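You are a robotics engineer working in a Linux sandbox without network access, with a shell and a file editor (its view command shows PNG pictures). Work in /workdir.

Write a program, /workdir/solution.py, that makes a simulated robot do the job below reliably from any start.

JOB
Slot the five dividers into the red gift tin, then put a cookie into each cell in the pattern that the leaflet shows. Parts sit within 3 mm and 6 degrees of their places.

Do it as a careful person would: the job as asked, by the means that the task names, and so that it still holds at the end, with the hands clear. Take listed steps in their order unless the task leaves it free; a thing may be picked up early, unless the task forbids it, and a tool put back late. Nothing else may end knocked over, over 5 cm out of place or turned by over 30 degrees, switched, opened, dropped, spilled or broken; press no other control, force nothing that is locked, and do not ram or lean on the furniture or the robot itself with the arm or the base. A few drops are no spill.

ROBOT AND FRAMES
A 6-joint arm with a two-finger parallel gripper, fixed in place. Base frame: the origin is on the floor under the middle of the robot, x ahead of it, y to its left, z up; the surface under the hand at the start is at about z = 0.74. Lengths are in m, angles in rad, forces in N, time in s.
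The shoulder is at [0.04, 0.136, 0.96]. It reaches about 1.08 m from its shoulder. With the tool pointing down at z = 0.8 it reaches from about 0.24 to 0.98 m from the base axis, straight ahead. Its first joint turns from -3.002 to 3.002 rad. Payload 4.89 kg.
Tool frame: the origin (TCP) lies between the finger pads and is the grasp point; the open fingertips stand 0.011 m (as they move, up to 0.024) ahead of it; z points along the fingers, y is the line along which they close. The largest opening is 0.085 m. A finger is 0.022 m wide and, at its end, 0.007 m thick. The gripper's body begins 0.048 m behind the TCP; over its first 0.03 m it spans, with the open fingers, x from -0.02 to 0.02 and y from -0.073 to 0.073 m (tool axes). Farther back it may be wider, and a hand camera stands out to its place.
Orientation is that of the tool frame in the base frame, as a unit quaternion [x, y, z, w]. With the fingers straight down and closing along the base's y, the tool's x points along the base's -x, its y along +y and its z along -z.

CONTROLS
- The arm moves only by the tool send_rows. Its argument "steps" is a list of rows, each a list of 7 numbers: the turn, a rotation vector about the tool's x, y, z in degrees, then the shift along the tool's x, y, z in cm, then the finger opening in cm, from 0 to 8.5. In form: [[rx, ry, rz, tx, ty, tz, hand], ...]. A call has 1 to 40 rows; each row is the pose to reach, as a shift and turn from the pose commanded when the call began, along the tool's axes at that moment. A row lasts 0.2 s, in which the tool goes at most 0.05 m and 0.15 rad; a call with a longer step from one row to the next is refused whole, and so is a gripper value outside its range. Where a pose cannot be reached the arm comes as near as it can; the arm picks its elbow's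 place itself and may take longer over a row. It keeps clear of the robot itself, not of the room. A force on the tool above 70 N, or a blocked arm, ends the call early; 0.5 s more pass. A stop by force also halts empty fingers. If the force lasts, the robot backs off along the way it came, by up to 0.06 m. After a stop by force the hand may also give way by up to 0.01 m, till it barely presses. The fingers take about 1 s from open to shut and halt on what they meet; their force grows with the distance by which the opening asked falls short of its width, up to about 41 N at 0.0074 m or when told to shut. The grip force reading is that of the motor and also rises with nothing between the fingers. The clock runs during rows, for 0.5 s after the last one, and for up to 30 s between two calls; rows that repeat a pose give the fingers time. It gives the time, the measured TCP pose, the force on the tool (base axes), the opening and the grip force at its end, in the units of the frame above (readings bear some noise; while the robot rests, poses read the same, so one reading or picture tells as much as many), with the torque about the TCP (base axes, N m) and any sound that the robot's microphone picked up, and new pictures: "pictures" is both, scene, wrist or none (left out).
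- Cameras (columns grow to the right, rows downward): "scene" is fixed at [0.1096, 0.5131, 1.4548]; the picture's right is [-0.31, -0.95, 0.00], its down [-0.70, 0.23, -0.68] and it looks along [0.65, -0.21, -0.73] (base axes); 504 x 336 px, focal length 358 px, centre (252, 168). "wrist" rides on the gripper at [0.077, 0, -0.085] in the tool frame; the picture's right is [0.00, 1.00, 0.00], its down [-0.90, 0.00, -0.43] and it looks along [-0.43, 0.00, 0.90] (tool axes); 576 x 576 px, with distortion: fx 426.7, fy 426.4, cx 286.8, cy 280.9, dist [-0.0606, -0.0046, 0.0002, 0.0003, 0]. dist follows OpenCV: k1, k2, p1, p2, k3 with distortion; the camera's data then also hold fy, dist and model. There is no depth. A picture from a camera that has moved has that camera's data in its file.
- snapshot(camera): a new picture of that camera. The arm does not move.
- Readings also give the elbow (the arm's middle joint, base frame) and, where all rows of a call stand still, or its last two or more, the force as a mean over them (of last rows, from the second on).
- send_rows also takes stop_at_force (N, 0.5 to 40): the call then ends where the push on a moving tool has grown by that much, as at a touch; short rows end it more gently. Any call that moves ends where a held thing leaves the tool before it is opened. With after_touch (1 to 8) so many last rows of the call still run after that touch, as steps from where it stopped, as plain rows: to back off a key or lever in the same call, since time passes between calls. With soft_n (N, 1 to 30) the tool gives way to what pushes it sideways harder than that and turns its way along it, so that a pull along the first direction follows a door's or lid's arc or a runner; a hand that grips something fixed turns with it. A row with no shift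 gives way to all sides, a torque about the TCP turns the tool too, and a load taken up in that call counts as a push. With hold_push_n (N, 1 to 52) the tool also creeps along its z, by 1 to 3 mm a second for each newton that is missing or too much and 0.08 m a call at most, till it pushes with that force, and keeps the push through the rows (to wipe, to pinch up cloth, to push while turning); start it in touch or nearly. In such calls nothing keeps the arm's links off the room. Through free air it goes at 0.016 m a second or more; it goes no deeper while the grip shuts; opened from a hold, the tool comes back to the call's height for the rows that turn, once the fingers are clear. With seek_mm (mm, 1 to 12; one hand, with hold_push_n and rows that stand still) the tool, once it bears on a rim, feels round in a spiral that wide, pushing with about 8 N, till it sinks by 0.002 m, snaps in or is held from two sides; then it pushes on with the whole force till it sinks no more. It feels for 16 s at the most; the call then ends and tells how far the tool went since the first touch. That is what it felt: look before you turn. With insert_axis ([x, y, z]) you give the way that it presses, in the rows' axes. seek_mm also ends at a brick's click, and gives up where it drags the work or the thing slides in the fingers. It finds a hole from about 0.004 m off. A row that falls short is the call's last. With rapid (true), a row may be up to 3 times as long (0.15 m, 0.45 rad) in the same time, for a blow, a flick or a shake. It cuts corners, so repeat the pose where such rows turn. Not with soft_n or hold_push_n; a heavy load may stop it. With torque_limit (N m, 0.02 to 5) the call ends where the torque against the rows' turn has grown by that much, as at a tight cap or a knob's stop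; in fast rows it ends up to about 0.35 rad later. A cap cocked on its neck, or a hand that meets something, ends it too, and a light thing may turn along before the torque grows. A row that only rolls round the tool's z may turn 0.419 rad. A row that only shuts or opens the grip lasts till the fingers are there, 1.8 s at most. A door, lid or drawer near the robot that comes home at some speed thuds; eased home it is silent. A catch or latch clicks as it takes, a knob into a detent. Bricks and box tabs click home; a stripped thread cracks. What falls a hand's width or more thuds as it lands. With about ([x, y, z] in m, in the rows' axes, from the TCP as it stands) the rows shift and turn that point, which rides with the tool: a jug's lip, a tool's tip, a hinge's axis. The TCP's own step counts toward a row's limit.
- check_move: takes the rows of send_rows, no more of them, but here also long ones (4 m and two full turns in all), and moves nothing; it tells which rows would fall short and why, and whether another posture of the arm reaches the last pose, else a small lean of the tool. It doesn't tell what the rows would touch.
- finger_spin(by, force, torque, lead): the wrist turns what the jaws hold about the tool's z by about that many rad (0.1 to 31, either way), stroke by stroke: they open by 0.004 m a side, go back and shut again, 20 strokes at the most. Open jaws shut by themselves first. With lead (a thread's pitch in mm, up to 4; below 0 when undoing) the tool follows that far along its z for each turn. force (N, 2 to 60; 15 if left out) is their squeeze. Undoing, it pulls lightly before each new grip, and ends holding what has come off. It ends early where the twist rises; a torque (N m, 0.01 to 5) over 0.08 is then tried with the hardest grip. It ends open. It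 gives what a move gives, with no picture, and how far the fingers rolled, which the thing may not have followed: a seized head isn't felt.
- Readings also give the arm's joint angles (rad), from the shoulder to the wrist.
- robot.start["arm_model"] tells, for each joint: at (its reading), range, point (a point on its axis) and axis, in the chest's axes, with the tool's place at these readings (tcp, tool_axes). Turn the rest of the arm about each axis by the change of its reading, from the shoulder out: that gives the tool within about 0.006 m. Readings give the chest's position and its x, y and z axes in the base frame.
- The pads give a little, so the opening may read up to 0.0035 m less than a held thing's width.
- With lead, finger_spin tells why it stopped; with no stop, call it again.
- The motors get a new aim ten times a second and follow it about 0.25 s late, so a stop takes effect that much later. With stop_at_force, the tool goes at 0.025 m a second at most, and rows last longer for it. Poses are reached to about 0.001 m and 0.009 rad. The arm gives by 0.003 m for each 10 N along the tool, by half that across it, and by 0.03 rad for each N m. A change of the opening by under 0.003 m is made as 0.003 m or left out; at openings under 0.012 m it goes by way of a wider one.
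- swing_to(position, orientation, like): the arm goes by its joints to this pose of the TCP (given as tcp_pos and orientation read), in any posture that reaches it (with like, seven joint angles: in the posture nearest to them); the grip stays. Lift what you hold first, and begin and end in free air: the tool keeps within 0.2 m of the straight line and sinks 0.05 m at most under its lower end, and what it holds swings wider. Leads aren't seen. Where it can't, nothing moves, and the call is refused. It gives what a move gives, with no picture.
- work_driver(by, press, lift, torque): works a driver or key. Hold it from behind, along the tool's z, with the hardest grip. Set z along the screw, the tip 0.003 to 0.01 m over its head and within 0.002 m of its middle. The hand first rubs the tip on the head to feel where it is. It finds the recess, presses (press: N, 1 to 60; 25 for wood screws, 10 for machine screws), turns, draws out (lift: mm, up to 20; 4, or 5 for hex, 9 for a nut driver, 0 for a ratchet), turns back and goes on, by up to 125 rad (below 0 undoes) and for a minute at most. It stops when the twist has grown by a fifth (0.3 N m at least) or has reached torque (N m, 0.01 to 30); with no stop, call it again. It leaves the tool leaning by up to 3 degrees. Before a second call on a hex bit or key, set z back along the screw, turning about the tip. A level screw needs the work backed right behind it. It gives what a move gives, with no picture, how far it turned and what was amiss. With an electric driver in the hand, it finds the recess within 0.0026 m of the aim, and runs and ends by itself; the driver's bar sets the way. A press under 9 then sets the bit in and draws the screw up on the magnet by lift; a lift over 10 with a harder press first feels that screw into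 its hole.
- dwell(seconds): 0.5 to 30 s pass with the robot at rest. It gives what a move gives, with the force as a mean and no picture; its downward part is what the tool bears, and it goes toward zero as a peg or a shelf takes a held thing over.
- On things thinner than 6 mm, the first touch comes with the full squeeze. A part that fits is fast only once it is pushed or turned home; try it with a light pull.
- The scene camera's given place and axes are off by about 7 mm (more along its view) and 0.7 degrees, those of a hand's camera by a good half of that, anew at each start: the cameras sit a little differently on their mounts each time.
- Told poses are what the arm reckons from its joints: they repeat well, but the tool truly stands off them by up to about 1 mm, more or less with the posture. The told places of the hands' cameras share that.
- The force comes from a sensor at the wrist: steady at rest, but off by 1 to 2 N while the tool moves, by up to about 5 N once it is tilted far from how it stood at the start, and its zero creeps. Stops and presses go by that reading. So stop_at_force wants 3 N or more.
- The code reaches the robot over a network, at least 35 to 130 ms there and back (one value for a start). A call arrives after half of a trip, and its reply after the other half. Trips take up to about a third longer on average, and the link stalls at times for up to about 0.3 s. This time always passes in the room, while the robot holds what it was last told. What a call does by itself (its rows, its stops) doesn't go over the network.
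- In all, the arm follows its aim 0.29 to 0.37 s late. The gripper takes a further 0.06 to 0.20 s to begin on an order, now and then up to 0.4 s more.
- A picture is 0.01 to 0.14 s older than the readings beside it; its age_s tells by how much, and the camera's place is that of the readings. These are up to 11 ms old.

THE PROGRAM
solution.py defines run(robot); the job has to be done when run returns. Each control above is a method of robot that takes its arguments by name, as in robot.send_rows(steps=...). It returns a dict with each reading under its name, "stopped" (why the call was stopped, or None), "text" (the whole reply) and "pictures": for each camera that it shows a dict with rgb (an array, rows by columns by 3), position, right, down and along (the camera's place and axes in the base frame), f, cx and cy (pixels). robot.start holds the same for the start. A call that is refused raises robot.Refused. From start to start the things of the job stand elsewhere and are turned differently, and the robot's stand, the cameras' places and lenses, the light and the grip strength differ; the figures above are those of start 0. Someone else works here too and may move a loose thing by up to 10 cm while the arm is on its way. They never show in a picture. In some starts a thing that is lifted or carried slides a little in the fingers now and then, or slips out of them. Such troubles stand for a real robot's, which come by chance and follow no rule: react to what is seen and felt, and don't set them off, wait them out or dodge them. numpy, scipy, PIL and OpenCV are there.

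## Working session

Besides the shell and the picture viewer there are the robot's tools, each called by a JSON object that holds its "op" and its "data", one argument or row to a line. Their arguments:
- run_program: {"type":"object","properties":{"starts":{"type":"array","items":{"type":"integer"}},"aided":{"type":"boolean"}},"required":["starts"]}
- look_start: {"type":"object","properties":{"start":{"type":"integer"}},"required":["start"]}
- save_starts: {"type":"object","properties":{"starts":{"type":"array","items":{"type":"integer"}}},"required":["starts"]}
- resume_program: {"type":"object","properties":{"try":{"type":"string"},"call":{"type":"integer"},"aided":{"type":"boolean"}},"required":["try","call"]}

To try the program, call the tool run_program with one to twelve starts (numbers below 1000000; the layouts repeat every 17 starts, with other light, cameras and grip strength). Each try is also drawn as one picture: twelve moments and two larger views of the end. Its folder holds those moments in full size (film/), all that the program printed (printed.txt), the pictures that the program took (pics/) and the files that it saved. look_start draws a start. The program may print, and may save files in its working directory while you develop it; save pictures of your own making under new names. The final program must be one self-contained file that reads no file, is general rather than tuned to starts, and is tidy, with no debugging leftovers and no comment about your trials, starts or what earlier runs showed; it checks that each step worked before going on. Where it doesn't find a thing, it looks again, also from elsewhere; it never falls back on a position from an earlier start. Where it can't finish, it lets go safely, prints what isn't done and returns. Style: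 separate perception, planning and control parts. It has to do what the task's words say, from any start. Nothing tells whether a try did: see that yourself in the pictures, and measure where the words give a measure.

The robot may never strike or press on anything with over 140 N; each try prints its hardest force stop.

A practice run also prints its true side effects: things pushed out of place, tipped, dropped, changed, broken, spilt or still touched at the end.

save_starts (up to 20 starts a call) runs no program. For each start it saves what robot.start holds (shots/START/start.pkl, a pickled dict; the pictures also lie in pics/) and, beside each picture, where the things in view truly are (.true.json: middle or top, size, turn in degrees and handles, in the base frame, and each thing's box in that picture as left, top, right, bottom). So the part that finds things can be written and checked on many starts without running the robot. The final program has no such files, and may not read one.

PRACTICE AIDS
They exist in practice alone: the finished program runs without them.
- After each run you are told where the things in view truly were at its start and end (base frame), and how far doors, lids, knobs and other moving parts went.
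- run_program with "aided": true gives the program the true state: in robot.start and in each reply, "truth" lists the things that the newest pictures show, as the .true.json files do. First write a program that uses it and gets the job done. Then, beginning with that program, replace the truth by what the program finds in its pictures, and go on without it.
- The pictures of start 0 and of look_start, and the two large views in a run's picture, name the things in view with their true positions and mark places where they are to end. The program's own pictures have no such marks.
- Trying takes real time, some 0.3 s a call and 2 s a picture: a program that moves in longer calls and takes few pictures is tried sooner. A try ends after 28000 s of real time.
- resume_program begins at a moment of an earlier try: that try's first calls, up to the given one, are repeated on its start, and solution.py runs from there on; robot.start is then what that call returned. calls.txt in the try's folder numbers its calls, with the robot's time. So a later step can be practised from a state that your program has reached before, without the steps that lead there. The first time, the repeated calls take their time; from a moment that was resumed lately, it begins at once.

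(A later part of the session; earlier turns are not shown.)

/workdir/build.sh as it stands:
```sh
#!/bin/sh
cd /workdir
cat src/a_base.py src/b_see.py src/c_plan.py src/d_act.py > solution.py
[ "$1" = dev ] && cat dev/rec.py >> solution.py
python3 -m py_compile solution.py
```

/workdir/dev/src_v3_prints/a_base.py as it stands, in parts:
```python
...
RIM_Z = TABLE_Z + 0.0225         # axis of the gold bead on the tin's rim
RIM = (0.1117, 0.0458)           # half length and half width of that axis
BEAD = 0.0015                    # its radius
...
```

```bash
cd /workdir && cat src/d_act.py
```

```text
# ======================================================================================
# Control: the arm
# ======================================================================================

class Arm:
    """Moves the tool through poses in the base frame, keeping track of the pose last commanded."""

    def __init__(self, robot, space):
        self.robot, self.space = robot, space
        self.read(robot.start)
        self.aim_p, self.aim_R = self.p, self.R
        self.readings = 1            # how many readings the commanded pose has been checked against
        self.opening = OPEN

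    def read(self, reply):
        self.reply = reply
        self.p = np.array(reply["tcp_pos"])
        self.R = Rotation.from_quat(reply["orientation"]).as_matrix()

    @property
    def pose(self):
        return Pose.of(self.aim_p, self.aim_R)

    def send(self, path, **options):
        """One call through these poses. Gives the reason why it was stopped, if it was."""
        rows = [[*np.degrees(turn_of(self.aim_R.T @ pose.R)), *(100 * self.aim_R.T @ (pose.p - self.aim_p)),
                 100 * self.opening] for pose in path]
        before, end = self.pose, path[-1]
        self.read(self.robot.send_rows(steps=np.array(rows).tolist(), **options))
        if self.reply["stopped"]:
            passed = [pose for a, b in zip([before] + path, path) for pose in self.space.line(a, b, 0.0005)]
            end = min(passed, key=lambda pose: np.linalg.norm(pose.p - self.p) + 0.05 * np.linalg.norm(pose.R - self.R))
            self.readings = 0
        miss_p, miss_R = self.p - end.p, turn_of(self.R @ end.R.T)
        if "stop_at_force" in options:
            gain = 0.0
        else:
            astray = np.linalg.norm(miss_p) > 0.003 or np.linalg.norm(miss_R) > 0.03
            self.readings = 1 if astray else min(self.readings + 1, 5)
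            gain = 1 / self.readings
        self.aim_p, self.aim_R = end.p + gain * miss_p, turn(gain * miss_R) @ end.R
        return self.reply["stopped"]

    def move(self, *goals, step=0.036, opening=None, pictures=None):
        """Go through the goals in free air and come to rest."""
        self.opening = self.opening if opening is None else opening
        path = [self.pose]
        for goal in goals:
            path += self.space.line(path[-1], goal, step)
        path = path[1:] + path[-1:]
        while path:
            part, path = path[:38], path[38:]
            if self.send(part, **({"pictures": pictures} if pictures and not path else {})):
                raise Setback(self.reply["stopped"])
            if np.linalg.norm(self.p - part[-1].p) > 0.008:
                raise Setback("the arm fell short of its aim")

    def travel(self, goal, **options):
        """Go up, across and down to the goal."""
        start, over = self.pose, self.space.over
        self.move(*self.space.route(start, over(start), over(goal), goal)[:-1], goal, **options)

    def rise(self):
        start = self.pose
        self.move(*self.space.route(start, self.space.over(start)), step=0.012)

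    def feel(self, goal, force, step=0.005):
        """Go slowly toward the goal, till the push grows by this force. Gives the height left to go."""
        self.send(self.space.line(self.pose, goal, step), stop_at_force=force)
        return self.p[2] - goal.p[2]

    def grip(self, opening):
        """Move the fingers alone. Gives the opening that they reach."""
        self.opening = opening
        self.read(self.robot.send_rows(steps=[[0, 0, 0, 0, 0, 0, 100 * opening]] * 3))
        return self.reply["opening"]


# ======================================================================================
# Control: the job
# ======================================================================================

TRIES = 5
CENTRED, TOLERANCE = 0.0013, 0.003    # how near its place a part is brought, and how near it has to be


@dataclass(frozen=True, eq=False)
class Load:
    """What the fingers hold."""
    taken: Pose
    width: float         # the least opening that shows it is there
    free: float          # an opening that frees it
    push: float          # the force with which it is set down


class Job:
    def __init__(self, robot):
        self.robot = robot
        self.space = Space(robot.start)
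        self.camera = HandCamera(robot.start)
        self.plan = Planner(self.space, self.camera)
        self.arm = Arm(robot, self.space)
        self.load, self.left_at = None, self.arm.p
        self.pattern = self.tin = self.rack = self.tray = None
        self.cookies, self.tried = [], []
        self.dividers_left, self.cells_left = list(DIVIDERS), list(range(len(CELLS)))

    # ---------------------------------------------------------------- looking

    def view(self):
        """The wrist picture of the last move."""
        reply = self.arm.reply
        return View(self.camera.of(reply, 0.0 if self.load else reply["opening"]))

    def look(self, pose, **options):
        self.arm.travel(pose, pictures="wrist", **options)
        return self.view()

    def scene(self):
        return View(Camera.told(self.robot.snapshot(camera="scene")["pictures"]["scene"]))

    def overviews(self):
        """Pictures of the whole table: the fixed camera's, then more as the arm moves aside."""
        scene = self.scene()
        yield scene
        for turned in (0.0, 0.35, -0.35, 0.8, -0.8):
            bearing = np.arctan2(scene.middle[1], scene.middle[0]) + turned
            yield self.look(Pose(at_height(0.6 * unit(bearing), TABLE_Z + 0.33), bearing + np.pi))
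            yield self.scene()

    def search(self, find, name):
        for view in self.overviews():
            found = find(view)
            if found is not None:
                return found
        raise Setback(f"the {name} was not found")

    def survey(self):
        leaflet = self.search(find_leaflet, "leaflet's pattern")
        self.pattern, self.space.leaflet = leaflet.pattern, leaflet.place
        self.rack = self.search(find_rack, "rack")
        self.tray = self.search(find_tray, "tray of cookies")

    def calibrate(self):
        """Find the tin, and from it how the hand's camera sits."""
        tin = self.search(find_tin, "tin")
        replies = []
        for pose in self.plan.poses_round(tin.p):
            self.arm.travel(pose, opening=OPEN, pictures="wrist")
            replies.append(self.arm.reply)
        closer = (find_tin(View(self.camera.of(reply, OPEN)), tin.p, 0.25) for reply in replies[2:])
        self.tin = self.camera.calibrate(replies, next(filter(None, closer), tin))
        if self.tin is None:
            raise Setback("the pictures of the tin don't agree")

    def locate_rack(self):
        view = self.look(self.plan.look_down(self.rack.p, 0.28, self.rack.angle + np.pi / 2), opening=OPEN)
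        rack = find_rack(view, self.rack.p, 0.22)
        if rack is None or apart(rack.p, self.rack.p) > 0.05:
            self.rack = self.search(find_rack, "rack")
            raise Setback("the rack was not where it had been seen")
        self.rack = rack

    def track_tin(self, view):
        """Update the tin's place from this picture. Tells if the rim is there, and if that fixes it fully."""
        tin, fixed = fit_tin(view, self.tin)
        self.tin = tin or self.tin
        return tin is not None, fixed

    def sight_tin(self, near):
        """Measure the tin afresh from close to the pose that near() gives; seek it if it has gone."""
        for attempt in range(TRIES):
            view = self.look(self.plan.look_at_tin(near().raised(0.02 * (attempt % 2)), self.tin))
            if self.track_tin(view)[1]:
                return
            if attempt % 2 == 0:
                tin = self.search(lambda view: find_tin(view, self.tin.p, 0.3), "tin")
                view = self.look(self.plan.look_down(tin.p, 0.27, self.arm.pose.heading, keep=0.05))
                tin = find_tin(view, tin.p, 0.25) or tin
                self.tin = Place(tin.p, self.tin.angle + wrap(tin.angle - self.tin.angle, np.pi))
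                self.track_tin(view)
        raise Setback("the tin's rim was not made out")

    def approach_tin(self, goal, hover):
        """Bring the tool to goal(), a pose that depends on the tin's place, and see that the tin has stayed."""
        for _ in range(TRIES):
            self.sight_tin(lambda: goal().raised(hover))
            aim = goal()
            if not self.space.allows(aim, margin=0.003):
                break
            self.arm.travel(aim.raised(0.012))
            self.arm.move(aim, step=0.006, pictures="wrist")
            if self.track_tin(self.view())[0] and apart(goal().p, aim.p) < 0.0015:
                return
        raise Setback("the tin was not where the hand could meet it")

    # ---------------------------------------------------------------- holding

    def holds(self):
        return self.load is not None and self.arm.reply["opening"] > self.load.width

    def take(self, load, shut, name):
        self.load = load
        self.arm.grip(shut)
        if not self.holds():
            raise Setback(f"the fingers missed the {name}")

    def release(self):
        self.arm.grip(self.load.free)
        self.load, self.left_at = None, self.arm.p

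    def let_go(self):
        """Put back what the fingers hold, and rise."""
        if self.holds():
            self.arm.rise()
            self.arm.travel(self.load.taken.raised(0.035))
            self.arm.feel(self.load.taken.raised(-0.002), self.load.push, step=0.003)
        if self.load:
            self.release()
        self.arm.rise()

    def drag(self, top, shift):
        """Press lightly on a part's top with shut fingers, and slide it."""
        pose = self.plan.touch(top, self.arm.pose)
        self.arm.travel(pose.raised(max(0.02, GRID_Z + 0.005 - top.p[2])), opening=0.0)
        if self.arm.feel(pose.raised(-0.008), 3, step=0.002) < 0.010:
            pressed = self.arm.pose.raised(-0.001)
            self.arm.feel(pressed, 8)
            self.arm.feel(pressed.shifted(shift), 8, step=0.001)
        self.arm.rise()

    def persist(self, step, *arguments, mend=None):
        """Do a step; again if need be, after mending what went wrong. False if it would not work."""
        for attempt in range(TRIES):
            try:
                if attempt or self.load:
                    self.let_go()
                if attempt and mend and not self.persist(mend, *arguments):
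                    break
                step(*arguments)
                return True
            except Setback as setback:
                print("Setback:", setback)
        return False

    # ---------------------------------------------------------------- dividers

    def draw_tin_near(self):
        """Slide the tin toward the robot if it stands too far off."""
        for _ in range(TRIES):
            if self.plan.reaches(self.dividers_left, self.tin):
                return
            middle = min((cell_of(index, self.tin) for index in (2, 7)), key=lambda cell: apart(cell.p, 0))
            self.drag(middle, 0.015 * inward(middle.p))
            self.sight_tin(lambda: self.arm.pose)

    def sight_divider(self, divider):
        """Measure the divider in the rack from above, and choose how to move it."""
        edge = slot_of(divider, self.rack)
        hold, take, put = self.plan.move_divider(divider, edge, self.tin)
        for attempt in range(3):
            near = hold.on(edge, take.heading).raised(0.05 + 0.015 * attempt)
            view = self.look(self.plan.look_at_divider(near, DIVIDER_OPEN, edge, divider.length), opening=DIVIDER_OPEN)
            guess, found = edge, fit_divider(view, edge, divider.length)
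            edge = found or edge
            if found and abs(guess.local(found.p)[1]) < 0.003:
                self.rack = edge.moved(0, divider.in_rack, -np.pi / 2)
                return hold, hold.on(edge, take.heading), put
        raise Setback(f"the {divider.name} was not seen in the rack")

    def grip_divider(self, divider, pose, taken):
        self.arm.travel(pose.raised(0.022), opening=DIVIDER_OPEN)
        if self.arm.feel(pose, 8) > 0.003:
            raise Setback(f"the fingers met something at the {divider.name}")
        self.take(Load(taken, 0.0013, DIVIDER_FREE, 10), 0.0, divider.name)

    def in_line(self, divider, near):
        """Whether the divider is seen standing in its slots."""
        for height in (0.0, 0.03, 0.06):
            view = self.look(self.space.drawn_in(near.raised(height)), opening=DIVIDER_OPEN)
            self.track_tin(view)
            seat = seat_of(divider, self.tin)
            edge = fit_top_edge(view, seat, divider.length)
            if edge and abs(seat.local(edge.at(np.array([-0.5, 0.5]) * divider.length))[1]).max() < TOLERANCE:
                return True
        return False

    def press_home(self, pose):
        """Press on a divider's top edge with shut fingers. Gives how high it still stands."""
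        self.arm.rise()
        self.arm.move(pose.raised(0.018), opening=0.0)
        return self.arm.feel(pose.raised(-0.008), 12) - 0.008

    def slot_in(self, divider):
        self.space.travel_z, self.left_at = TRAVEL_Z, slot_of(divider, self.rack).p
        self.draw_tin_near()
        hold, take, put = self.sight_divider(divider)
        self.grip_divider(divider, take, take)
        self.arm.move(take.raised(0.03), step=0.01)

        def seated(hold=hold):
            return hold.on(seat_of(divider, self.tin), put.heading)

        self.approach_tin(lambda: seated().raised(0.042), 0.02)
        high = self.arm.feel(seated().raised(-0.01), 10) - 0.01
        if high > 0.007 or not self.holds():
            raise Setback(f"the {divider.name} stuck {1000 * high:.0f} mm short of its seat")
        self.release()
        if abs(high) > 0.0015:
            high = self.press_home(seated(replace(hold, along=0.0, above=0.0)))
        if high > TOLERANCE or not self.in_line(divider, seated().raised(0.06)):
            self.grip_divider(divider, seated().raised(max(high, 0.0)), take)
            raise Setback(f"the {divider.name} did not go home")
        self.dividers_left.remove(divider)

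    # ---------------------------------------------------------------- a divider that has fallen

    def sight_loose(self, divider):
        """Find the divider, however it lies. Gives it, and the blocks round it."""
        for around in (self.left_at, self.rack.p, self.tin.p, (self.rack.p + self.tin.p) / 2):
            poses = self.plan.poses_round(at_height(around, RIM_Z), farther=0.04, slant=0.55)
            views = [self.look(pose, opening=OPEN) for pose in poses]
            for view in views:
                self.track_tin(view)
            cookies = [cookie for view in views[::2] for cookie in find_cookies(view, around, 0.2)]
            golden, plain = surroundings(self.tin, self.rack, cookies, divider, self.dividers_left)
            plate = find_divider(views, divider, around, golden + [sheet_of(self.space.leaflet)], plain)
            if plate:
                return plate, golden + plain
        raise Setback(f"the {divider.name} was not found")

    def pinch_up(self, divider, pinch, take):
        self.tried.append(take)
        sway = 0.15 * max(0.0, take.p[2] - GRID_Z)      # of a divider that stands on its end
        self.arm.travel(take.backed(0.05), opening=pinch.opening + 2 * sway)
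        if self.arm.feel(take, 4) > 0.003:
            raise Setback(f"the fingers met something at the {divider.name}")
        if pinch.depth < DIVIDER_THICKNESS:
            self.arm.feel(take.raised(-0.003), 3, step=0.001)
            self.arm.move(self.arm.pose.raised(0.001))
        self.take(Load(take, 0.4 * pinch.width, pinch.opening, 4), pinch.width - 0.003, divider.name)
        if abs(self.arm.reply["opening"] - pinch.width) > 0.004:
            self.release()
            raise Setback(f"the {divider.name} lay askew in the fingers")
        self.arm.move(take.raised(0.04), step=0.01)

    def feel_into_slot(self, divider, put):
        """Lower the divider here and there across its slot till it is down, and leave it."""
        self.arm.travel(put.raised(SLOT_DEPTH + 0.015))
        for shift in sorted(np.arange(-6, 7) * 0.0006, key=abs):
            aim = put.shifted(shift * unit(self.rack.angle))
            self.arm.move(aim.raised(SLOT_DEPTH + 0.005), step=0.006)
            high = self.arm.feel(aim.raised(-0.011), 3, step=0.003) - 0.011
            if high < -0.010:
                break
            if high < SLOT_DEPTH / 2:
                self.release()
                self.arm.rise()
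                return
            self.arm.move(aim.raised(SLOT_DEPTH + 0.005), step=0.006)
        raise Setback(f"the {divider.name} would not go into the rack")

    def retrieve(self, divider):
        """See that the divider stands in the rack, and bring it back there if it doesn't."""
        self.space.travel_z = TABLE_Z + divider.length + 0.07
        slot, stood = slot_of(divider, self.rack), None
        for _ in range(TRIES):
            if stood is None:
                plate, blocks = self.sight_loose(divider)
                stood = stood_in(slot, plate)
            if stood and stood.R[2, 2] > 0.5 and apart(stood.p, slot.p) < 0.008:
                return
            plate = stood or plate
            pinch, target = self.plan.regrip(divider, plate, slot, blocks, self.tried) or (None, None)
            if pinch:
                self.pinch_up(divider, pinch, pinch.on(plate))
                self.feel_into_slot(divider, pinch.on(target))
                stood = stood_in(slot, target)
            elif abs(plate.R[2, 1]) > 0.5:
                top = Place(plate.p + 0.002 * UP, np.arctan2(plate.R[1, 0], plate.R[0, 0]))
                self.drag(top, self.plan.way_out(plate, blocks))
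            else:
                break
        raise Setback(f"the {divider.name} is not back in the rack")

    # ---------------------------------------------------------------- cookies

    def note_cookies(self, view, around, half):
        """Replace what is known of the cookies in this picture by what it shows."""
        seen = [cookie for cookie in find_cookies(view, around, half) if self.may_lie_at(cookie.p)]
        self.cookies = seen + [cookie for cookie in self.cookies if not (
            any(apart(cookie.p, other.p) < 0.025 for other in seen)
            or apart(cookie.p, around) < half - 0.03 and view.camera.shows(cookie.p + ring([0.03], 8)).all())]

    def may_lie_at(self, point):
        """Whether a loose cookie can be at this point: not in the tin, nor printed on the leaflet."""
        u, v = self.tin.local(point)
        right, back = self.space.leaflet.local(point)
        return (abs(u) > RIM[0] or abs(v) > RIM[1]) and not (LEAFLET_SPAN[0] < right < LEAFLET_SPAN[1] and back > -0.02)

    def known(self, kind):
        return [cookie for cookie in self.cookies if cookie.kind is kind]

    def seek_cookies(self, kind, around):
        """Look from higher up, then over the whole table, till a cookie of this kind is seen."""
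        for centre in (around, self.tray):
            if not self.known(kind):
                pose = self.plan.look_down(centre, 0.33, self.arm.pose.heading, sights=(18, 26))
                self.note_cookies(self.look(pose, opening=OPEN), centre, 0.25)
        if not self.known(kind):
            self.cookies += self.search(lambda view: [
                cookie for cookie in find_cookies(view, self.tray, 0.45, 0.95, 0.2)
                if cookie.kind is kind and self.may_lie_at(cookie.p)] or None, kind.name)

    def choose_cookie(self, index):
        """Of the cookies of the right kind, the one that is as far out among them as the cell among its like."""
        kind, cell = self.pattern[index], cell_of(index, self.tin)
        nearer = sum(apart(cell_of(other, self.tin).p, 0) < apart(cell.p, 0)
                     for other in self.cells_left if self.pattern[other] is kind)
        cookies = sorted(self.known(kind), key=lambda cookie: apart(cookie.p, 0))
        return cookies[min(nearer, len(cookies) - 1)]

    def sight_cookie(self, index):
        """Measure a cookie for this cell from close above, and choose how to move it."""
        kind, around = self.pattern[index], self.tray

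        def moves(cookie):
            others = [other for other in self.cookies if other is not cookie]
            return self.plan.move_cookie(cookie, others, index, self.tin, self.tried)

        for _ in range(TRIES):
            self.seek_cookies(kind, around)
            guess = self.choose_cookie(index)
            around, (_, take, _) = guess.p, moves(guess)
            pose = self.plan.look_down(around + kind.waist * UP, 0.17, take.heading, take.lean)
            self.note_cookies(self.look(pose, opening=COOKIE_OPEN), around, 0.15)
            for cookie in self.known(kind):
                if cookie is not guess and apart(cookie.p, around) < 0.015:
                    return cookie, *moves(cookie)
            self.cookies = [cookie for cookie in self.cookies if cookie is not guess]
        raise Setback(f"no {kind.name} was seen from close by")

    def grip_cookie(self, cookie, take):
        name, again = cookie.kind.name, any(apart(pose.p, take.p) < 0.015 for pose in self.tried)
        self.tried.append(take)
        if not lies_still(self.look(take.raised(0.028)), cookie) and not again:
            raise Setback(f"the {name} is no longer where it was seen")
        if self.arm.feel(take, 5) > 0.002:
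            raise Setback(f"the fingers met something at the {name}")
        self.cookies.remove(cookie)
        self.take(Load(take, COOKIE_SHUT + 0.0007, COOKIE_FREE, 4), COOKIE_SHUT, name)

    def sight_cell(self, index):
        """The cookie in this cell, measured from as near overhead as can be; None if it isn't seen."""
        kind = self.pattern[index]
        for distance, turned in ((0.17, 0.0), (0.21, 0.8), (0.25, -0.8)):
            near = replace(self.arm.pose, heading=self.arm.pose.heading + turned)
            target = cell_of(index, self.tin).p + kind.waist * UP
            view = self.look(self.plan.look_at_cell(near, self.tin, target, distance), opening=OPEN)
            if self.track_tin(view)[1]:
                cookie = cookie_in_cell(view, cell_of(index, self.tin), kind)
                if cookie:
                    return cookie
        return None

    def fill(self, index):
        cookie, hold, take, put = self.sight_cookie(index)
        self.grip_cookie(cookie, take)
        try:
            self.arm.move(take.raised(0.02), step=0.01)
            self.approach_tin(lambda: hold.over(cell_of(index, self.tin), put.heading), 0.04)
        except Setback:
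            if self.holds():
                raise
        if self.holds():
            self.release()
            return
        self.let_go()
        if self.sight_cell(index) is None:
            raise Setback(f"the {cookie.kind.name} has left the fingers")

    def centre(self, index):
        """See that the cookie has landed in its cell, and bring it to the middle."""
        last = None
        for nudges in range(TRIES):
            cookie, cell = self.sight_cell(index), cell_of(index, self.tin)
            if cookie is None:
                raise Setback(f"the {self.pattern[index].name} is not seen in its cell")
            shift = cell.p - cookie.p
            stays = last is not None and shift @ last > 0.7 * last @ last
            if np.linalg.norm(shift) < (0.75 * TOLERANCE if stays else CENTRED) or nudges == TRIES - 1:
                break
            self.drag(Place(cookie.p + 0.2 * shift + cookie.kind.height * UP, cell.angle), shift)
            last = shift
        if np.linalg.norm(shift) < TOLERANCE:
            self.cells_left.remove(index)

    # ---------------------------------------------------------------- the whole

    def work(self):
        if not all(self.persist(step) for step in (self.survey, self.calibrate, self.locate_rack)):
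            return
        if not all(self.persist(self.slot_in, divider, mend=self.retrieve) for divider in DIVIDERS):
            return
        for index in range(len(CELLS)):
            if self.persist(self.fill, index):
                self.persist(self.centre, index)

    def withdraw(self):
        """Leave the hand open, well above the tin."""
        self.let_go()
        if self.tin:
            self.arm.travel(self.plan.look_down(self.tin.p, 0.33, self.arm.pose.heading, sights=(26, 34)), opening=OPEN)

    def undone(self):
        return [divider.name for divider in self.dividers_left] + [f"cell {index + 1}" for index in self.cells_left]


def run(robot):
    job = Job(robot)
    for step in (job.work, job.withdraw):
        try:
            step()
        except Exception as error:      # whatever it was, the hand still has to let go and stand clear
            print("Stopped:", error)
    print("Not done: " + ", ".join(job.undone()) if job.undone() else "The dividers and the cookies are in place.")
```

```bash
cd /workdir && cat dev/ed.py dev/env.py dev/t_slant.py dev/judge.py dev/unaided.txt; cat dev/t_joint.py
```

```text
def sub(f,a,b,n=1):
    s=open(f).read(); assert s.count(a)>=1,(f,a); assert n==0 or s.count(a)==n,(f,a,s.count(a)); open(f,'w').write(s.replace(a,b))
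A,B,C,D=('/workdir/src/%s.py'%n for n in('a_base','b_see','c_plan','d_act'))
import sys; sys.path.insert(0,'/workdir/dev')
from lg import *
exec(''.join(open(f'/workdir/src/{f}.py').read() for f in ('a_base','b_see','c_plan','d_act')))
def camof(L,e):
    hc=HandCamera(full(L[0][2])); hc.error=e[4]['err'].copy(); return hc
def viewof(L,e,gap=None):
    d=full(e[2]); return View(camof(L,e).of(d,(0.0 if e[4].get('load') else d['opening']) if gap is None else gap))
from score import track
def truecookie(T,p):
    c=min([t for t in T if 'cookie' in t['name'] or 'tart' in t['name']],key=lambda t:apart(np.array(t['centre']),p)); return c
def kindof(name): return [k for k in KINDS if k.name==name][0]
def crop(v,p,half=70,sc=2):
    x,y=v.camera.pixels(p); M=np.float32([[sc,0,sc*(half-x)],[0,sc,sc*(half-y)]])
    return cv2.warpAffine(v.camera.lens['rgb'],M,(2*half*sc,2*half*sc),flags=cv2.INTER_CUBIC)
__name__='x'
exec(open('/workdir/dev/t_off.py').read())
bins=np.array([-2,-1.2,-0.9,-0.6,-0.3,0,0.3,0.6,0.8,1.0,1.2,1.4,1.7,2.5])
print('bins',bins)
for run in [r for p in sys.argv[1:] for r in sorted(glob.glob(f'runs/{p}*'))]:
    R=replies(run); hc=HandCamera(R[0]); k=1
    while k<12:
        tin=next(filter(None,(find_tin(View(hc.of(r,0.085)),None,0.25) for r in R[k+2:k+5])),None)
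        tin=tin and hc.calibrate(R[k:k+5],tin)
        if tin: break
        k+=1
    rows=[]
    for n,r in enumerate(R[k:]):
        v=View(hc.of(r,0.085 if n<5 else 0.03)); t,fixed=fit_tin(v,tin)
        if not fixed: continue
        tin=t; m,s,_=rim_marks(v,tin,0.004)
        outw=ring([1.0],4)[s,0]@turn(-tin.angle*UP); sight=m-v.camera.position; sl=(sight*outw).sum(1)/-sight[:,2]
        good=abs(sl)<0.6
        if not fixes_tin(s[good]): continue
        x=least_squares(lambda x:1000*rim_misses(tin.moved(*x),m[good],s[good]),np.zeros(3),loss='soft_l1',f_scale=0.3,x_scale=0.001).x
        rows+=list(zip(sl,1000*rim_misses(tin.moved(*x),m,s),s%2,[n<5]*len(s)))
    rows=np.array(rows)
    for name,sel in (('ends',(rows[:,2]==0)&(rows[:,3]==0)),('long',(rows[:,2]==1)&(rows[:,3]==0)),('cal ',rows[:,3]==1)):
        r=rows[sel]; d=np.digitize(r[:,0],bins)
        print(run[5:],name,' '.join('%5.1f'%np.median(r[d==i,1]) if (d==i).sum()>8 else '    .' for i in range(1,len(bins))))
"""stdin: lines 'start | tin x y yaw | long x y yaw | 4 shorts x y yaw | pi pi pa pa ch ch st st sn sn (x y each)' in mm"""
import sys,numpy as np
for line in sys.stdin:
    if not line.strip(): continue
    n=[float(x) for x in line.replace('|',' ').split()]; s=int(n[0]); D=np.array(n[1:19]).reshape(6,3); K=np.array(n[19:]).reshape(10,2)
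    tin=D[0]; res=[]
    for da in (0,-0.5,0.5):
        a=np.radians(tin[2]+da); R=np.array([[np.cos(a),np.sin(a)],[-np.sin(a),np.cos(a)]])
        uv=(D[1:,:2]-tin[:2])@R.T; uv[1:]=uv[1:][np.argsort(uv[1:,0])]; de=np.linalg.norm(uv-[[0,0],[-66,0],[-22,0],[22,0],[66,0]],axis=1)
        ang=abs((D[1:,2]-tin[2]-[0,90,90,90,90]+90)%180-90)
        k=(K-tin[:2])@R.T; col=np.clip(np.round(k[:,0]/44),-2,2); row=np.sign(k[:,1]); e=np.hypot(k[:,0]-44*col,k[:,1]-22.4*row); idx=(np.where(row>0,0,5)+col+2).astype(int)
        names=dict(zip(idx,'pi pi pa pa ch ch st st sn sn'.split())); pat=''.join(names.get(i,'__') for i in range(10)); res.append((de.max(),ang.max(),pat,e[np.argsort(idx)]))
    de,ang,pat,e=res[0]
    print(s,'layout',s%17,'div %.1f mm %.0f deg'%(de,ang),'PAT OK' if pat=='snstchpapipipachstsn' else pat,'ck max %.1f (yaw+-0.5: %.1f %.1f)'%(e.max(),res[1][3].max(),res[2][3].max()),e.round(1))
102 661 399 51 661 399 51 619 349 -39 647 383 -39 675 417 -39 703 451 -39 700 481 622 317 651 352 672 447 678 386 644 414 617 381 706 420 734 453 588 347
103 762 327 130 762 327 -51 804 275 40 776 310 40 748 344 40 720 378 40 835 273 689 379 808 307 718 347 780 341 745 312 752 376 773 279 801 245 724 409
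104 735 409 -130 735 409 50 693 358 140 721 392 140 750 426 140 778 459 140 697 328 775 490 724 362 747 457 753 395 719 424 691 392 780 429 810 462 662 357
105 743 384 -120 743 384 60 711 326 150 733 365 150 755 403 150 776 442 150 767 472 720 296 741 336 745 433 763 374 724 395 703 358 784 411 805 450 681 319
106 625 413 13 626 413 13 562 398 103 604 408 103 647 418 103 690 428 103 706 454 546 372 663 444 588 382 621 434 631 390 674 402 577 424 716 411 534 415
107 614 361 29 614 361 29 557 328 119 595 350 119 633 371 120 672 393 119 681 424 549 298 642 402 588 320 605 381 625 342 664 363 566 359 703 386 527 338
import pickle,numpy as np,sys
np.set_printoptions(precision=2,suppress=True,linewidth=200)
D=pickle.load(open('/workdir/v/joint.pkl','rb'))
knots=np.array([-1.0,-0.6,-0.3,0,0.3,0.6,0.9,1.2,1.6])
def hat(s): return np.array([np.interp(s,knots,np.eye(len(knots))[k]) for k in range(len(knots))]).T
def solve(feat,names,truthw=1/0.6):
    G=feat(D[0][2][0]).shape[1]; N=G+6*len(D); x=np.zeros(N)
    for run,err,P in D:
        for p in P: p['w']=1/np.sqrt(1+(p['r']/0.8)**2)
    for it in range(5):
        H=np.zeros((N,N)); g=np.zeros(N); res=[]
        for i,(run,err,P) in enumerate(D):
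            idx=np.r_[0:G,G+6*i:G+6*i+6]
            for p in P:
                A=np.c_[-feat(p),p['J']]; r=p['r']; T=p['T']; cnt=np.bincount(p['s'],minlength=4)[p['s']]; w=p['w']/0.15/np.sqrt(np.maximum(cnt,10))
                A=np.vstack([A*w[:,None],np.zeros((3,A.shape[1]))]); T=np.vstack([T*w[:,None],np.diag([truthw,truthw,0.05])]); r=np.r_[r*w,-truthw*p['true'],0]
                Pm=np.linalg.pinv(T); A2=A-T@(Pm@A); r2=r-T@(Pm@r)
                H[np.ix_(idx,idx)]+=A2.T@A2; g[idx]+=A2.T@r2
                e=(r2+A2@x[idx])[:-3]/w; p['e']=e; p['w']=1/np.sqrt(1+(e/0.3)**2); res.append(e)
            k=idx[G:]; pr=np.array([1/4.]*3+[1/7.]*3)**2; H[k,k]+=pr; g[k]+=pr*err*1000
        H[np.arange(G),np.arange(G)]+=0.01; x=-np.linalg.solve(H,g)
    e=np.concatenate(res); print(names,'mad %.3f p90 %.3f'%(np.median(abs(e)),np.percentile(abs(e),90)),'\n  G',x[:G],'\n  mount change mean',x[G:].reshape(-1,6).mean(0),'sd',x[G:].reshape(-1,6).std(0),'\n  total mean',(x[G:].reshape(-1,6)+1000*np.array([d[1] for d in D])).mean(0))
    return x
end=lambda p:(p['s']%2==0)*1.0
if __name__=='__main__':
  print(knots)
  solve(lambda p:np.zeros((len(p['r']),1)),'none')
  solve(lambda p:np.c_[end(p),1-end(p)],'sizes')
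  solve(lambda p:np.c_[end(p),1-end(p),p['sl']],'sizes+z')
  solve(lambda p:np.c_[end(p),1-end(p),p['sl'],-p['lens']],'sizes+z+lens')
  solve(lambda p:np.c_[hat(p['sl']),end(p)],'knots+end')
  solve(lambda p:np.c_[hat(p['sl']),end(p),-p['lens']],'knots+end+lens')
```

```bash
cd /workdir && cp -r src dev/src_v4 && sed -i 's/^RIM = (0.1117, 0.0458) /RIM = (0.1112, 0.0453) /' src/a_base.py && grep -n "^RIM =" src/a_base.py && cat dev/t_off.py && time python3 dev/t_slant.py 040
```

```text
19:RIM = (0.1112, 0.0453)           # half length and half width of that axis
exec(open('/workdir/dev/env.py').read())
import pickle
pat=[0,1,2,3,4,4,3,2,1,0]
S0=pickle.load(open('shots/0/start.pkl','rb')); H0=HandCamera(S0)
def replies(run):
    out=[]
    for f in sorted(glob.glob(run+'/pics/*_wrist.png'),key=lambda f:int(os.path.basename(f).split('_')[0])):
        j=json.load(open(f[:-3]+'json')); j['rgb']=cv2.imread(f)[:,:,::-1].copy(); j['file']=f; out.append(j)
    lens=out[0]; R=[]
    for j in out:
        j={**lens,**j}; c=Camera.told(j); tool=c.axes.T@H0.mount_axes
        R.append(dict(pictures=dict(wrist=j),tcp_pos=c.position-tool@H0.mount,orientation=Rot.from_matrix(tool).as_quat(),opening=0.085))
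    return R
def study(run,show):
    R=replies(run); hc=HandCamera(R[0]); k=1
    while k<12:
        tin=next(filter(None,(find_tin(View(hc.of(r,0.085)),None,0.25) for r in R[k+2:k+5])),None)
        tin=tin and hc.calibrate(R[k:k+5],tin)
        if tin: break
        k+=1
    print(run,'calib',k,np.round(1000*hc.error,1)); M={}
    for n,r in enumerate(R):
        v=View(hc.of(r,0.0)); t,fixed=fit_tin(v,tin)
        if not fixed: continue
        tin=t
        for i in show:
            c=cell_of(i,tin); sl=np.linalg.norm(v.camera.slant(c.p))
            if sl<0.45 and v.camera.shows(c.p+ring([0.02],8)).all():
                ck=cookie_in_cell(v,c,KINDS[pat[i]])
                if ck: M.setdefault(i,[]).append('%d:(%.1f,%.1f)s%.1f'%(n,*(1000*np.array(c.local(ck.p))),sl))
    print('tin',np.round(1000*tin.p,1),round(np.degrees(tin.angle),2))
    for i in sorted(M): print(i,*M[i])
if __name__=='__main__': study('runs/'+sys.argv[1],[int(x) for x in sys.argv[2:]] or range(10))
bins [-2.  -1.2 -0.9 -0.6 -0.3  0.   0.3  0.6  0.8  1.   1.2  1.4  1.7  2.5]
040_start102 ends     .     .     .     .   0.0   0.0  -0.0     .     .   0.9   0.7     .     .
040_start102 long     .     .     .     .  -0.0   0.0   0.0     .     .     .     .     .     .
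040_start102 cal      .     .     .     .  -0.0  -0.0  -0.1     .     .     .     .     .     .
040_start103 ends     .     .     .   0.0  -0.0  -0.0  -0.0   0.5     .     .     .     .     .
040_start103 long     .     .     .   0.0   0.0   0.0  -0.0   0.2   1.0     .     .     .     .
040_start103 cal      .     .     .     .  -0.0  -0.1  -0.0     .     .     .     .     .     .
040_start104 ends     .     .     .     .   0.1  -0.0  -0.0     .     .   0.6   0.6   0.2     .
040_start104 long     .     .     .     .  -0.0   0.1   0.1   0.0     .     .     .     .     .
040_start104 cal      .     .     .     .  -0.1  -0.0  -0.0     .     .     .     .     .     .
040_start105 ends     .     .     .     .   0.0   0.0  -0.0     .     .     .   0.4   0.2     .
040_start105 long     .     .     .     .  -0.0  -0.0  -0.0   0.1     .     .     .     .     .
040_start105 cal      .     .     .     .     .   0.0   0.1     .     .     .     .     .     .
040_start106 ends     .     .     .     .   0.0  -0.0  -0.0     .     .   0.1   0.1  -0.0     .
040_start106 long     .     .     .     .   0.0   0.0  -0.0   0.4     .     .     .     .     .
040_start106 cal      .     .     .     .     .  -0.0  -0.0     .     .     .     .     .     .
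040_start107 ends     .     .     .     .   0.0   0.0  -0.0     .     .     .   0.9   1.5     .
040_start107 long     .     .     .     .   0.0  -0.0  -0.0   0.1     .     .     .     .     .
040_start107 cal      .     .     .     .     .   0.0  -0.0  -0.1     .     .     .     .     .
real	0m19.546s
user	0m20.028s
sys	0m0.268s
```

```bash
cd /workdir && cat dev/t_bias.py dev/score.py dev/rec.py; ls runs | tail -30
```

```text
exec(open('/workdir/dev/env.py').read())
pat=[0,1,2,3,4,4,3,2,1,0]
for p in sys.argv[1:]:
  for run in sorted(glob.glob(f'runs/{p}*')):
    L=load(run); TT=track(L); print(run); rows=[]
    for e,T in zip(L,TT):
        if 'centre/sight_cell' in e[3] and 'wrist' in (e[2].get('pictures') or {}):
            v=viewof(L,e); tin,fixed=fit_tin(v,Place(*e[4]['tin']))
            if not fixed: continue
            i=e[4]['cells'][0]; c=cell_of(i,tin); k=KINDS[pat[i]]; ck=cookie_in_cell(v,c,k)
            tt=[t for t in e[2]['truth'] if t['name']=='gift tin'][0]; t=truecookie(e[2]['truth'],c.p)
            out=-inward(c.p); f=lambda d:np.round(1000*np.array([d[:2]@out[:2],np.cross(out,d)[2]]),1)
            dt=tin.p-tt['centre']
            if ck is None: print('  ',i,k.name[:2],'not seen',e[2]['pictures']['wrist']['file']); continue
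            dc=ck.p-t['centre']; rows.append(np.r_[f(dt),f(dc)])
            if '-v' in sys.argv: print('  ',i,k.name[:2],'meas',f(ck.p-c.p),'tin err',f(dt),'ck err',f(dc),'slant',(f(v.camera.slant(c.p))/1000).round(2))
    if rows: print('   mean tin err, cookie err (out, side)',np.mean(rows,0).round(2),'sd',np.std(rows,0).round(2))
"""usage: score.py RUNPREFIX... ; final errors of the parts from the truth logged in aided runs"""
import sys,glob,pickle,numpy as np
def track(L):
    """the true state of all things after each entry"""
    from scipy.optimize import linear_sum_assignment as lsa
    cur=[dict(t) for t in L[0][2]['truth']]; out=[]
    for e in L:
        T=e[2].get('truth') or []; cur=list(cur); tcp=e[2].get('tcp_pos')
        for n in {t['name'] for t in T}:
            new=[t for t in T if t['name']==n]; idx=[i for i,t in enumerate(cur) if t['name']==n]
            while len(idx)<len(new): cur.append(new[len(idx)]); idx.append(len(cur)-1)
            if len(new)==len(idx):
                for i,t in zip(idx,new): cur[i]=t
            else:
                C=np.array([[np.linalg.norm(np.subtract(t['centre'],cur[i]['centre'])) for i in idx] for t in new])
                C=np.where(C<0.004,C,1+0.1*C-0.5*np.array([cur[i]['centre'][2]>0.765 for i in idx]))
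                for a,b in zip(*lsa(C)): cur[idx[b]]=new[a]
        out.append(cur)
    return out
def final(L): return track(L)[-1]
def score(run):
    L=pickle.load(open(run+'/log.pkl','rb')); T=final(L)
    tin=[t for t in T if t['name']=='gift tin'][0]; st=[e[4] for e in L if e[4] and e[4].get('tin')][-1]
    a=np.radians(tin['yaw']); b=st['tin'][1]; d=(b-a+np.pi/2)%np.pi-np.pi/2
    a=b if abs(d)<np.radians(0.6) else b-d
    R=np.array([[np.cos(a),np.sin(a)],[-np.sin(a),np.cos(a)]]); c=np.array(tin['centre'][:2])
    t0=[t for t in L[0][2]['truth'] if t['name']=='gift tin'][0]
    dv=[];ck={}
    for t in T:
        u,v=R@(np.array(t['centre'][:2])-c)*1000; z=t['centre'][2]*1000
        if t['name']=='long divider': dv.append((np.hypot(u,v),z-759,t['tilt']))
        elif t['name']=='short divider': dv.append((np.hypot(min(abs(u-k) for k in(-66,-22,22,66)),v),z-759,t['tilt']))
        elif 'cookie' in t['name'] or 'tart' in t['name']:
            col=int(np.clip(round(u/44),-2,2)); row=1 if v>0 else -1
            ck[(0 if row>0 else 5)+col+2 if abs(v)<47 and abs(u)<113 else 10+len(ck)]=(t['name'][:3],u-44*col,v-22.4*row,t['tilt'],t['foot_top_z'][0])
    dv=np.array(dv); errs=[np.hypot(x[1],x[2]) for x in ck.values()]
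    pat=''.join(ck[i][0][:2] if i in ck else '__' for i in range(10))
    print(run[5:],'t',int(L[-2][2].get('time_s',0)),'tin %.0f'%(1000*np.linalg.norm(c-t0['centre'][:2])),'div %.1f dz %.0f tilt %.0f'%(dv[:,0].max(),abs(dv[:,1]).max(),dv[:,2].max()),'PAT OK' if pat=='snstchpapipipachstsn' else pat,
          'ck',' '.join(('%.1f'%np.hypot(ck[i][1],ck[i][2]))+('*' if np.hypot(ck[i][1],ck[i][2])>3 else '')+('T%d'%ck[i][3] if ck[i][3]>3 else '') for i in sorted(ck)))
    return ck
if __name__=='__main__':
    for p in sys.argv[1:]:
        for run in sorted(glob.glob(f'runs/{p}*'),key=lambda r:int(r.split('start')[1])): score(run)


import pickle as _pk, sys as _sys
class _Rec:
    def __init__(s,r):
        s._r=r; s.Refused=r.Refused; s.start=r.start; s.log=[('start',{},s._slim(r.start),'',{})]
    def _slim(s,d):
        e=dict(d); e.pop('text',None)
        if e.get('pictures'): e['pictures']={k:{a:b for a,b in v.items() if a!='rgb'} for k,v in e['pictures'].items()}
        return e
    def __getattr__(s,n):
        f=getattr(s._r,n)
        def g(**k):
            fr=_sys._getframe(1); names=[]; job=None; path=None; around=None
            while fr and fr.f_code.co_name!='run':
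                names.append(fr.f_code.co_name)
                if fr.f_code.co_name=='send': path=fr.f_locals['path']
                if fr.f_code.co_name=='sight_loose': around=fr.f_locals['around']
                if isinstance(fr.f_locals.get('self'),Job): job=fr.f_locals['self']
                fr=fr.f_back
            st={}
            if job:
                st=dict(rack=job.rack and (job.rack.p,job.rack.angle),around=around,err=job.camera.error.copy(),tin=job.tin and (job.tin.p,job.tin.angle),goal=path and (path[-1].p,path[-1].heading,path[-1].lean),
                        cookies=[(c.kind.name,c.p) for c in job.cookies],nd=len(job.dividers_left),cells=list(job.cells_left),load=job.load is not None)
            d=f(**k); s.log.append((n,k,s._slim(d),'/'.join(x for x in names[::-1] if x not in('work','persist','<genexpr>','send')),st)); return d
        return g
_run=run
def run(robot):
    r=_Rec(robot)
    try:
        _run(r)
        if 'truth' in robot.start: r.snapshot(camera='scene')
    finally: _pk.dump(r.log,open('log.pkl','wb'))
029_start25
029_start28
029_start31
030_start2
031_start2
031_start4
032_start2
032_start4
033_start2
033_start4
034_start2
034_start4
035_start13
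035_start4
035_start8
036_start11
036_start13
036_start16
038_start21
038_start42
038_start45
038_start50
039_start35
039_start44
040_start102
040_start103
040_start104
040_start105
040_start106
040_start107
```

```bash
cd /workdir && ./build.sh dev
```

```text
(no output)
```

{"op": "run_program", "data": {
  "starts": [59,62,67,56],
  "aided": true
}}

```text
start 59: the program ran to its end; ended at 417 s after 194 calls; force stops 0; side effects: none; picture: runs/041_start59/film.png
truly, at the start (base frame, m): gift tin middle [0.867, 0.425, 0.752], turned -44.0 degrees; long divider middle [0.899, 0.216, 0.761], turned 45.0 degrees; short divider middle [0.802, 0.312, 0.761], turned 45.0 degrees; short divider middle [0.826, 0.288, 0.761], turned 45.0 degrees; short divider middle [0.851, 0.264, 0.761], turned 45.0 degrees; short divider middle [0.875, 0.24, 0.761], turned 45.0 degrees; pineapple tart middle [0.522, 0.546, 0.755], turned -92.0 degrees; pineapple tart middle [0.576, 0.522, 0.755], turned -123.0 degrees; pandan cookie middle [0.567, 0.643, 0.752], turned 74.0 degrees; pandan cookie middle [0.624, 0.619, 0.752], turned 29.0 degrees; chocolate cashew cookie middle [0.478, 0.449, 0.754], turned 127.0 degrees; chocolate cashew cookie middle [0.533, 0.425, 0.754], turned -139.0 degrees; strawberry cookie middle [0.545, 0.594, 0.752], turned 100.0 degrees; strawberry cookie middle [0.601, 0.571, 0.752], turned -106.0 degrees; snow cookie middle [0.5, 0.499, 0.754], turned 144.0 degrees; snow cookie middle [0.555, 0.47, 0.754], turned 13.0 degrees
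truly, at the end (base frame, m): gift tin middle [0.868, 0.425, 0.752], turned -44.0 degrees; long divider middle [0.868, 0.425, 0.759], turned -44.0 degrees; short divider middle [0.916, 0.38, 0.759], turned 46.0 degrees; short divider middle [0.884, 0.41, 0.759], turned 46.0 degrees; short divider middle [0.853, 0.44, 0.759], turned 46.0 degrees; short divider middle [0.821, 0.471, 0.759], turned 46.0 degrees; pineapple tart middle [0.788, 0.471, 0.755], turned -92.0 degrees; pineapple tart middle [0.948, 0.38, 0.755], turned -122.0 degrees; pandan cookie middle [0.821, 0.439, 0.752], turned 78.0 degrees; pandan cookie middle [0.915, 0.411, 0.752], turned 30.0 degrees; chocolate cashew cookie middle [0.853, 0.409, 0.754], turned 132.0 degrees; chocolate cashew cookie middle [0.884, 0.441, 0.754], turned -132.0 degrees; strawberry cookie middle [0.886, 0.379, 0.752], turned 107.0 degrees; strawberry cookie middle [0.853, 0.471, 0.752], turned -104.0 degrees; snow cookie middle [0.821, 0.502, 0.754], turned 144.0 degrees; snow cookie middle [0.916, 0.348, 0.754], turned 20.0 degrees
truly, parts that move: yellow mailer left inner wall turns from 90 (shut) to 0 (open) degrees: 0 at the start, 0 to 0 on the way, 0 at the end
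Setback: stopped in row 5: the held thing left the tool; the commanded pose is now the measured one
The dividers and the cookies are in place.

start 62: the program ran to its end; ended at 421 s after 204 calls; force stops 0; side effects: none; picture: runs/041_start62/film.png
truly, at the start (base frame, m): gift tin middle [0.683, 0.58, 0.752], turned 36.0 degrees; long divider middle [0.899, 0.286, 0.761], turned 45.0 degrees; short divider middle [0.803, 0.383, 0.761], turned 45.0 degrees; short divider middle [0.827, 0.359, 0.761], turned 45.0 degrees; short divider middle [0.851, 0.334, 0.761], turned 45.0 degrees; short divider middle [0.875, 0.31, 0.761], turned 45.0 degrees; pineapple tart middle [0.541, 0.728, 0.755], turned -122.0 degrees; pineapple tart middle [0.576, 0.68, 0.755], turned -153.0 degrees; pandan cookie middle [0.629, 0.789, 0.752], turned 44.0 degrees; pandan cookie middle [0.666, 0.74, 0.752], turned -1.0 degrees; chocolate cashew cookie middle [0.454, 0.667, 0.754], turned 97.0 degrees; chocolate cashew cookie middle [0.49, 0.618, 0.754], turned -169.0 degrees; strawberry cookie middle [0.586, 0.758, 0.752], turned 69.0 degrees; strawberry cookie middle [0.622, 0.71, 0.752], turned -136.0 degrees; snow cookie middle [0.499, 0.699, 0.754], turned 114.0 degrees; snow cookie middle [0.531, 0.646, 0.754], turned -18.0 degrees
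truly, at the end (base frame, m): gift tin middle [0.672, 0.571, 0.752], turned 36.0 degrees; long divider middle [0.673, 0.571, 0.759], turned 36.0 degrees; short divider middle [0.619, 0.532, 0.759], turned 126.0 degrees; short divider middle [0.655, 0.558, 0.759], turned 126.0 degrees; short divider middle [0.691, 0.584, 0.759], turned 126.0 degrees; short divider middle [0.726, 0.61, 0.759], turned 126.0 degrees; pineapple tart middle [0.731, 0.641, 0.755], turned -132.0 degrees; pineapple tart middle [0.614, 0.5, 0.755], turned -162.0 degrees; pandan cookie middle [0.695, 0.615, 0.752], turned 38.0 degrees; pandan cookie middle [0.65, 0.527, 0.752], turned -11.0 degrees; chocolate cashew cookie middle [0.659, 0.589, 0.754], turned 91.0 degrees; chocolate cashew cookie middle [0.685, 0.553, 0.754], turned -173.0 degrees; strawberry cookie middle [0.721, 0.579, 0.752], turned 64.0 degrees; strawberry cookie middle [0.623, 0.563, 0.752], turned -142.0 degrees; snow cookie middle [0.756, 0.605, 0.754], turned 104.0 degrees; snow cookie middle [0.588, 0.537, 0.754], turned -22.0 degrees
The dividers and the cookies are in place.

start 67: the program ran to its end; ended at 453 s after 199 calls; force stops 0; side effects: none; picture: runs/041_start67/film.png
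truly, at the start (base frame, m): gift tin middle [0.878, 0.431, 0.752], turned 137.0 degrees; long divider middle [1.005, 0.11, 0.761], turned 45.0 degrees; short divider middle [0.909, 0.206, 0.761], turned 45.0 degrees; short divider middle [0.933, 0.182, 0.761], turned 45.0 degrees; short divider middle [0.957, 0.158, 0.761], turned 45.0 degrees; short divider middle [0.981, 0.134, 0.761], turned 45.0 degrees; pineapple tart middle [0.605, 0.49, 0.755], turned -111.0 degrees; pineapple tart middle [0.649, 0.45, 0.755], turned -142.0 degrees; pandan cookie middle [0.68, 0.567, 0.752], turned 55.0 degrees; pandan cookie middle [0.726, 0.525, 0.752], turned 10.0 degrees; chocolate cashew cookie middle [0.532, 0.413, 0.754], turned 108.0 degrees; chocolate cashew cookie middle [0.576, 0.372, 0.754], turned -158.0 degrees; strawberry cookie middle [0.643, 0.528, 0.752], turned 80.0 degrees; strawberry cookie middle [0.688, 0.488, 0.752], turned -125.0 degrees; snow cookie middle [0.57, 0.453, 0.754], turned 125.0 degrees; snow cookie middle [0.611, 0.408, 0.754], turned -7.0 degrees
truly, at the end (base frame, m): gift tin middle [0.878, 0.431, 0.752], turned 137.0 degrees; long divider middle [0.878, 0.432, 0.759], turned -43.0 degrees; short divider middle [0.927, 0.387, 0.759], turned 47.0 degrees; short divider middle [0.895, 0.416, 0.759], turned 47.0 degrees; short divider middle [0.862, 0.446, 0.759], turned 47.0 degrees; short divider middle [0.83, 0.476, 0.759], turned 47.0 degrees; pineapple tart middle [0.798, 0.475, 0.755], turned -104.0 degrees; pineapple tart middle [0.959, 0.388, 0.755], turned -136.0 degrees; pandan cookie middle [0.83, 0.445, 0.752], turned 54.0 degrees; pandan cookie middle [0.925, 0.418, 0.752], turned 18.0 degrees; chocolate cashew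 cookie middle [0.863, 0.416, 0.754], turned 103.0 degrees; chocolate cashew cookie middle [0.893, 0.448, 0.754], turned -159.0 degrees; strawberry cookie middle [0.895, 0.385, 0.752], turned 77.0 degrees; strawberry cookie middle [0.86, 0.479, 0.752], turned -125.0 degrees; snow cookie middle [0.829, 0.508, 0.754], turned 130.0 degrees; snow cookie middle [0.928, 0.355, 0.754], turned -11.0 degrees
The dividers and the cookies are in place.

start 56: the program ran to its end; ended at 411 s after 193 calls; force stops 0; side effects: none; picture: runs/041_start56/film.png
truly, at the start (base frame, m): gift tin middle [0.613, 0.362, 0.752], turned 30.0 degrees; long divider middle [0.863, 0.18, 0.761], turned 45.0 degrees; short divider middle [0.767, 0.276, 0.761], turned 45.0 degrees; short divider middle [0.791, 0.252, 0.761], turned 45.0 degrees; short divider middle [0.815, 0.228, 0.761], turned 45.0 degrees; short divider middle [0.839, 0.204, 0.761], turned 45.0 degrees; pineapple tart middle [0.501, 0.587, 0.755], turned -129.0 degrees; pineapple tart middle [0.53, 0.535, 0.755], turned -160.0 degrees; pandan cookie middle [0.596, 0.637, 0.752], turned 37.0 degrees; pandan cookie middle [0.627, 0.583, 0.752], turned -8.0 degrees; chocolate cashew cookie middle [0.407, 0.536, 0.754], turned 90.0 degrees; chocolate cashew cookie middle [0.437, 0.483, 0.754], turned -176.0 degrees; strawberry cookie middle [0.549, 0.611, 0.752], turned 62.0 degrees; strawberry cookie middle [0.58, 0.559, 0.752], turned -143.0 degrees; snow cookie middle [0.456, 0.562, 0.754], turned 107.0 degrees; snow cookie middle [0.482, 0.507, 0.754], turned -25.0 degrees
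truly, at the end (base frame, m): gift tin middle [0.613, 0.363, 0.752], turned 30.0 degrees; long divider middle [0.614, 0.363, 0.759], turned 30.0 degrees; short divider middle [0.555, 0.331, 0.759], turned 120.0 degrees; short divider middle [0.594, 0.352, 0.759], turned 119.0 degrees; short divider middle [0.632, 0.374, 0.759], turned 120.0 degrees; short divider middle [0.671, 0.396, 0.759], turned 119.0 degrees; pineapple tart middle [0.679, 0.425, 0.755], turned -127.0 degrees; pineapple tart middle [0.547, 0.3, 0.755], turned -158.0 degrees; pandan cookie middle [0.64, 0.404, 0.752], turned 33.0 degrees; pandan cookie middle [0.586, 0.321, 0.752], turned -31.0 degrees; chocolate cashew cookie middle [0.602, 0.382, 0.754], turned 90.0 degrees; chocolate cashew cookie middle [0.624, 0.343, 0.754], turned 176.0 degrees; strawberry cookie middle [0.662, 0.366, 0.752], turned 61.0 degrees; strawberry cookie middle [0.563, 0.361, 0.752], turned -148.0 degrees; snow cookie middle [0.701, 0.387, 0.754], turned 108.0 degrees; snow cookie middle [0.526, 0.339, 0.754], turned -30.0 degrees
The dividers and the cookies are in place.
```

```bash
cd /workdir && ./build.sh && python3 dev/score.py 041 && python3 dev/t_bias.py 041 && python3 dev/t_bias.py 038; python3 dev/events.py 041 | head -40
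```

```text
041_start56 t 410 tin 1 div 1.0 dz 0 tilt 1 PAT OK ck 0.7 0.7 0.5 0.3 0.9 0.4 0.9 0.5 0.9 0.4 197.2*
041_start59 t 417 tin 1 div 0.9 dz 0 tilt 0 PAT OK ck 0.1 1.8 0.5 0.4 1.7 1.0 0.4 0.6 1.5 1.1 208.0* 247.4*
041_start62 t 421 tin 14 div 1.3 dz 0 tilt 0 PAT OK ck 0.2 0.3 0.3 0.8 1.4 0.9 0.2 0.3 0.3 0.2
041_start67 t 453 tin 0 div 1.0 dz 0 tilt 0 PAT OK ck 0.6 0.3 1.5 0.8 0.7 1.2 0.7 0.6 1.9 0.9 170.2*
runs/041_start56
   mean tin err, cookie err (out, side) [ 0.56 -0.31  0.33 -0.36] sd [0.39 0.3  0.4  0.22]
runs/041_start59
   mean tin err, cookie err (out, side) [0.8  0.16 0.32 0.03] sd [0.43 0.21 0.57 0.4 ]
runs/041_start62
   mean tin err, cookie err (out, side) [0.84 0.37 0.26 0.71] sd [0.3  0.24 0.36 0.34]
runs/041_start67
   mean tin err, cookie err (out, side) [0.43 0.16 0.18 0.03] sd [0.78 0.24 0.58 0.49]
runs/038_start21
   mean tin err, cookie err (out, side) [1.   0.38 0.33 0.72] sd [0.7  0.39 0.4  0.49]
runs/038_start42
   mean tin err, cookie err (out, side) [-0.16  0.25 -0.75 -0.33] sd [0.49 0.67 0.62 0.6 ]
runs/038_start45
   mean tin err, cookie err (out, side) [ 1.65 -0.28  0.18 -0.28] sd [0.74 0.32 0.34 0.36]
runs/038_start50
   mean tin err, cookie err (out, side) [ 0.6   0.12 -0.23 -0.64] sd [0.51 0.62 0.56 0.45]
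041_start56 152 MOVED pandan cookie centre/drag/feel 6 mm tcp before [ 1.  1. 32.] after [ 2.  7. 32.]
041_start59 59 SLIDE short divider slot_in/move [-0.8 -0.9 29.9] tilt 0
041_start59 177 SLIDE strawberry cookie tin/sight_tin/look/travel/move [0.7 0.3 4.2] tilt 0
041_start62 14 MOVED gift tin lot_in/draw_tin_near/drag/feel 14 mm tcp before [ 13. -17.  16.] after [  2. -26.  16.]
```

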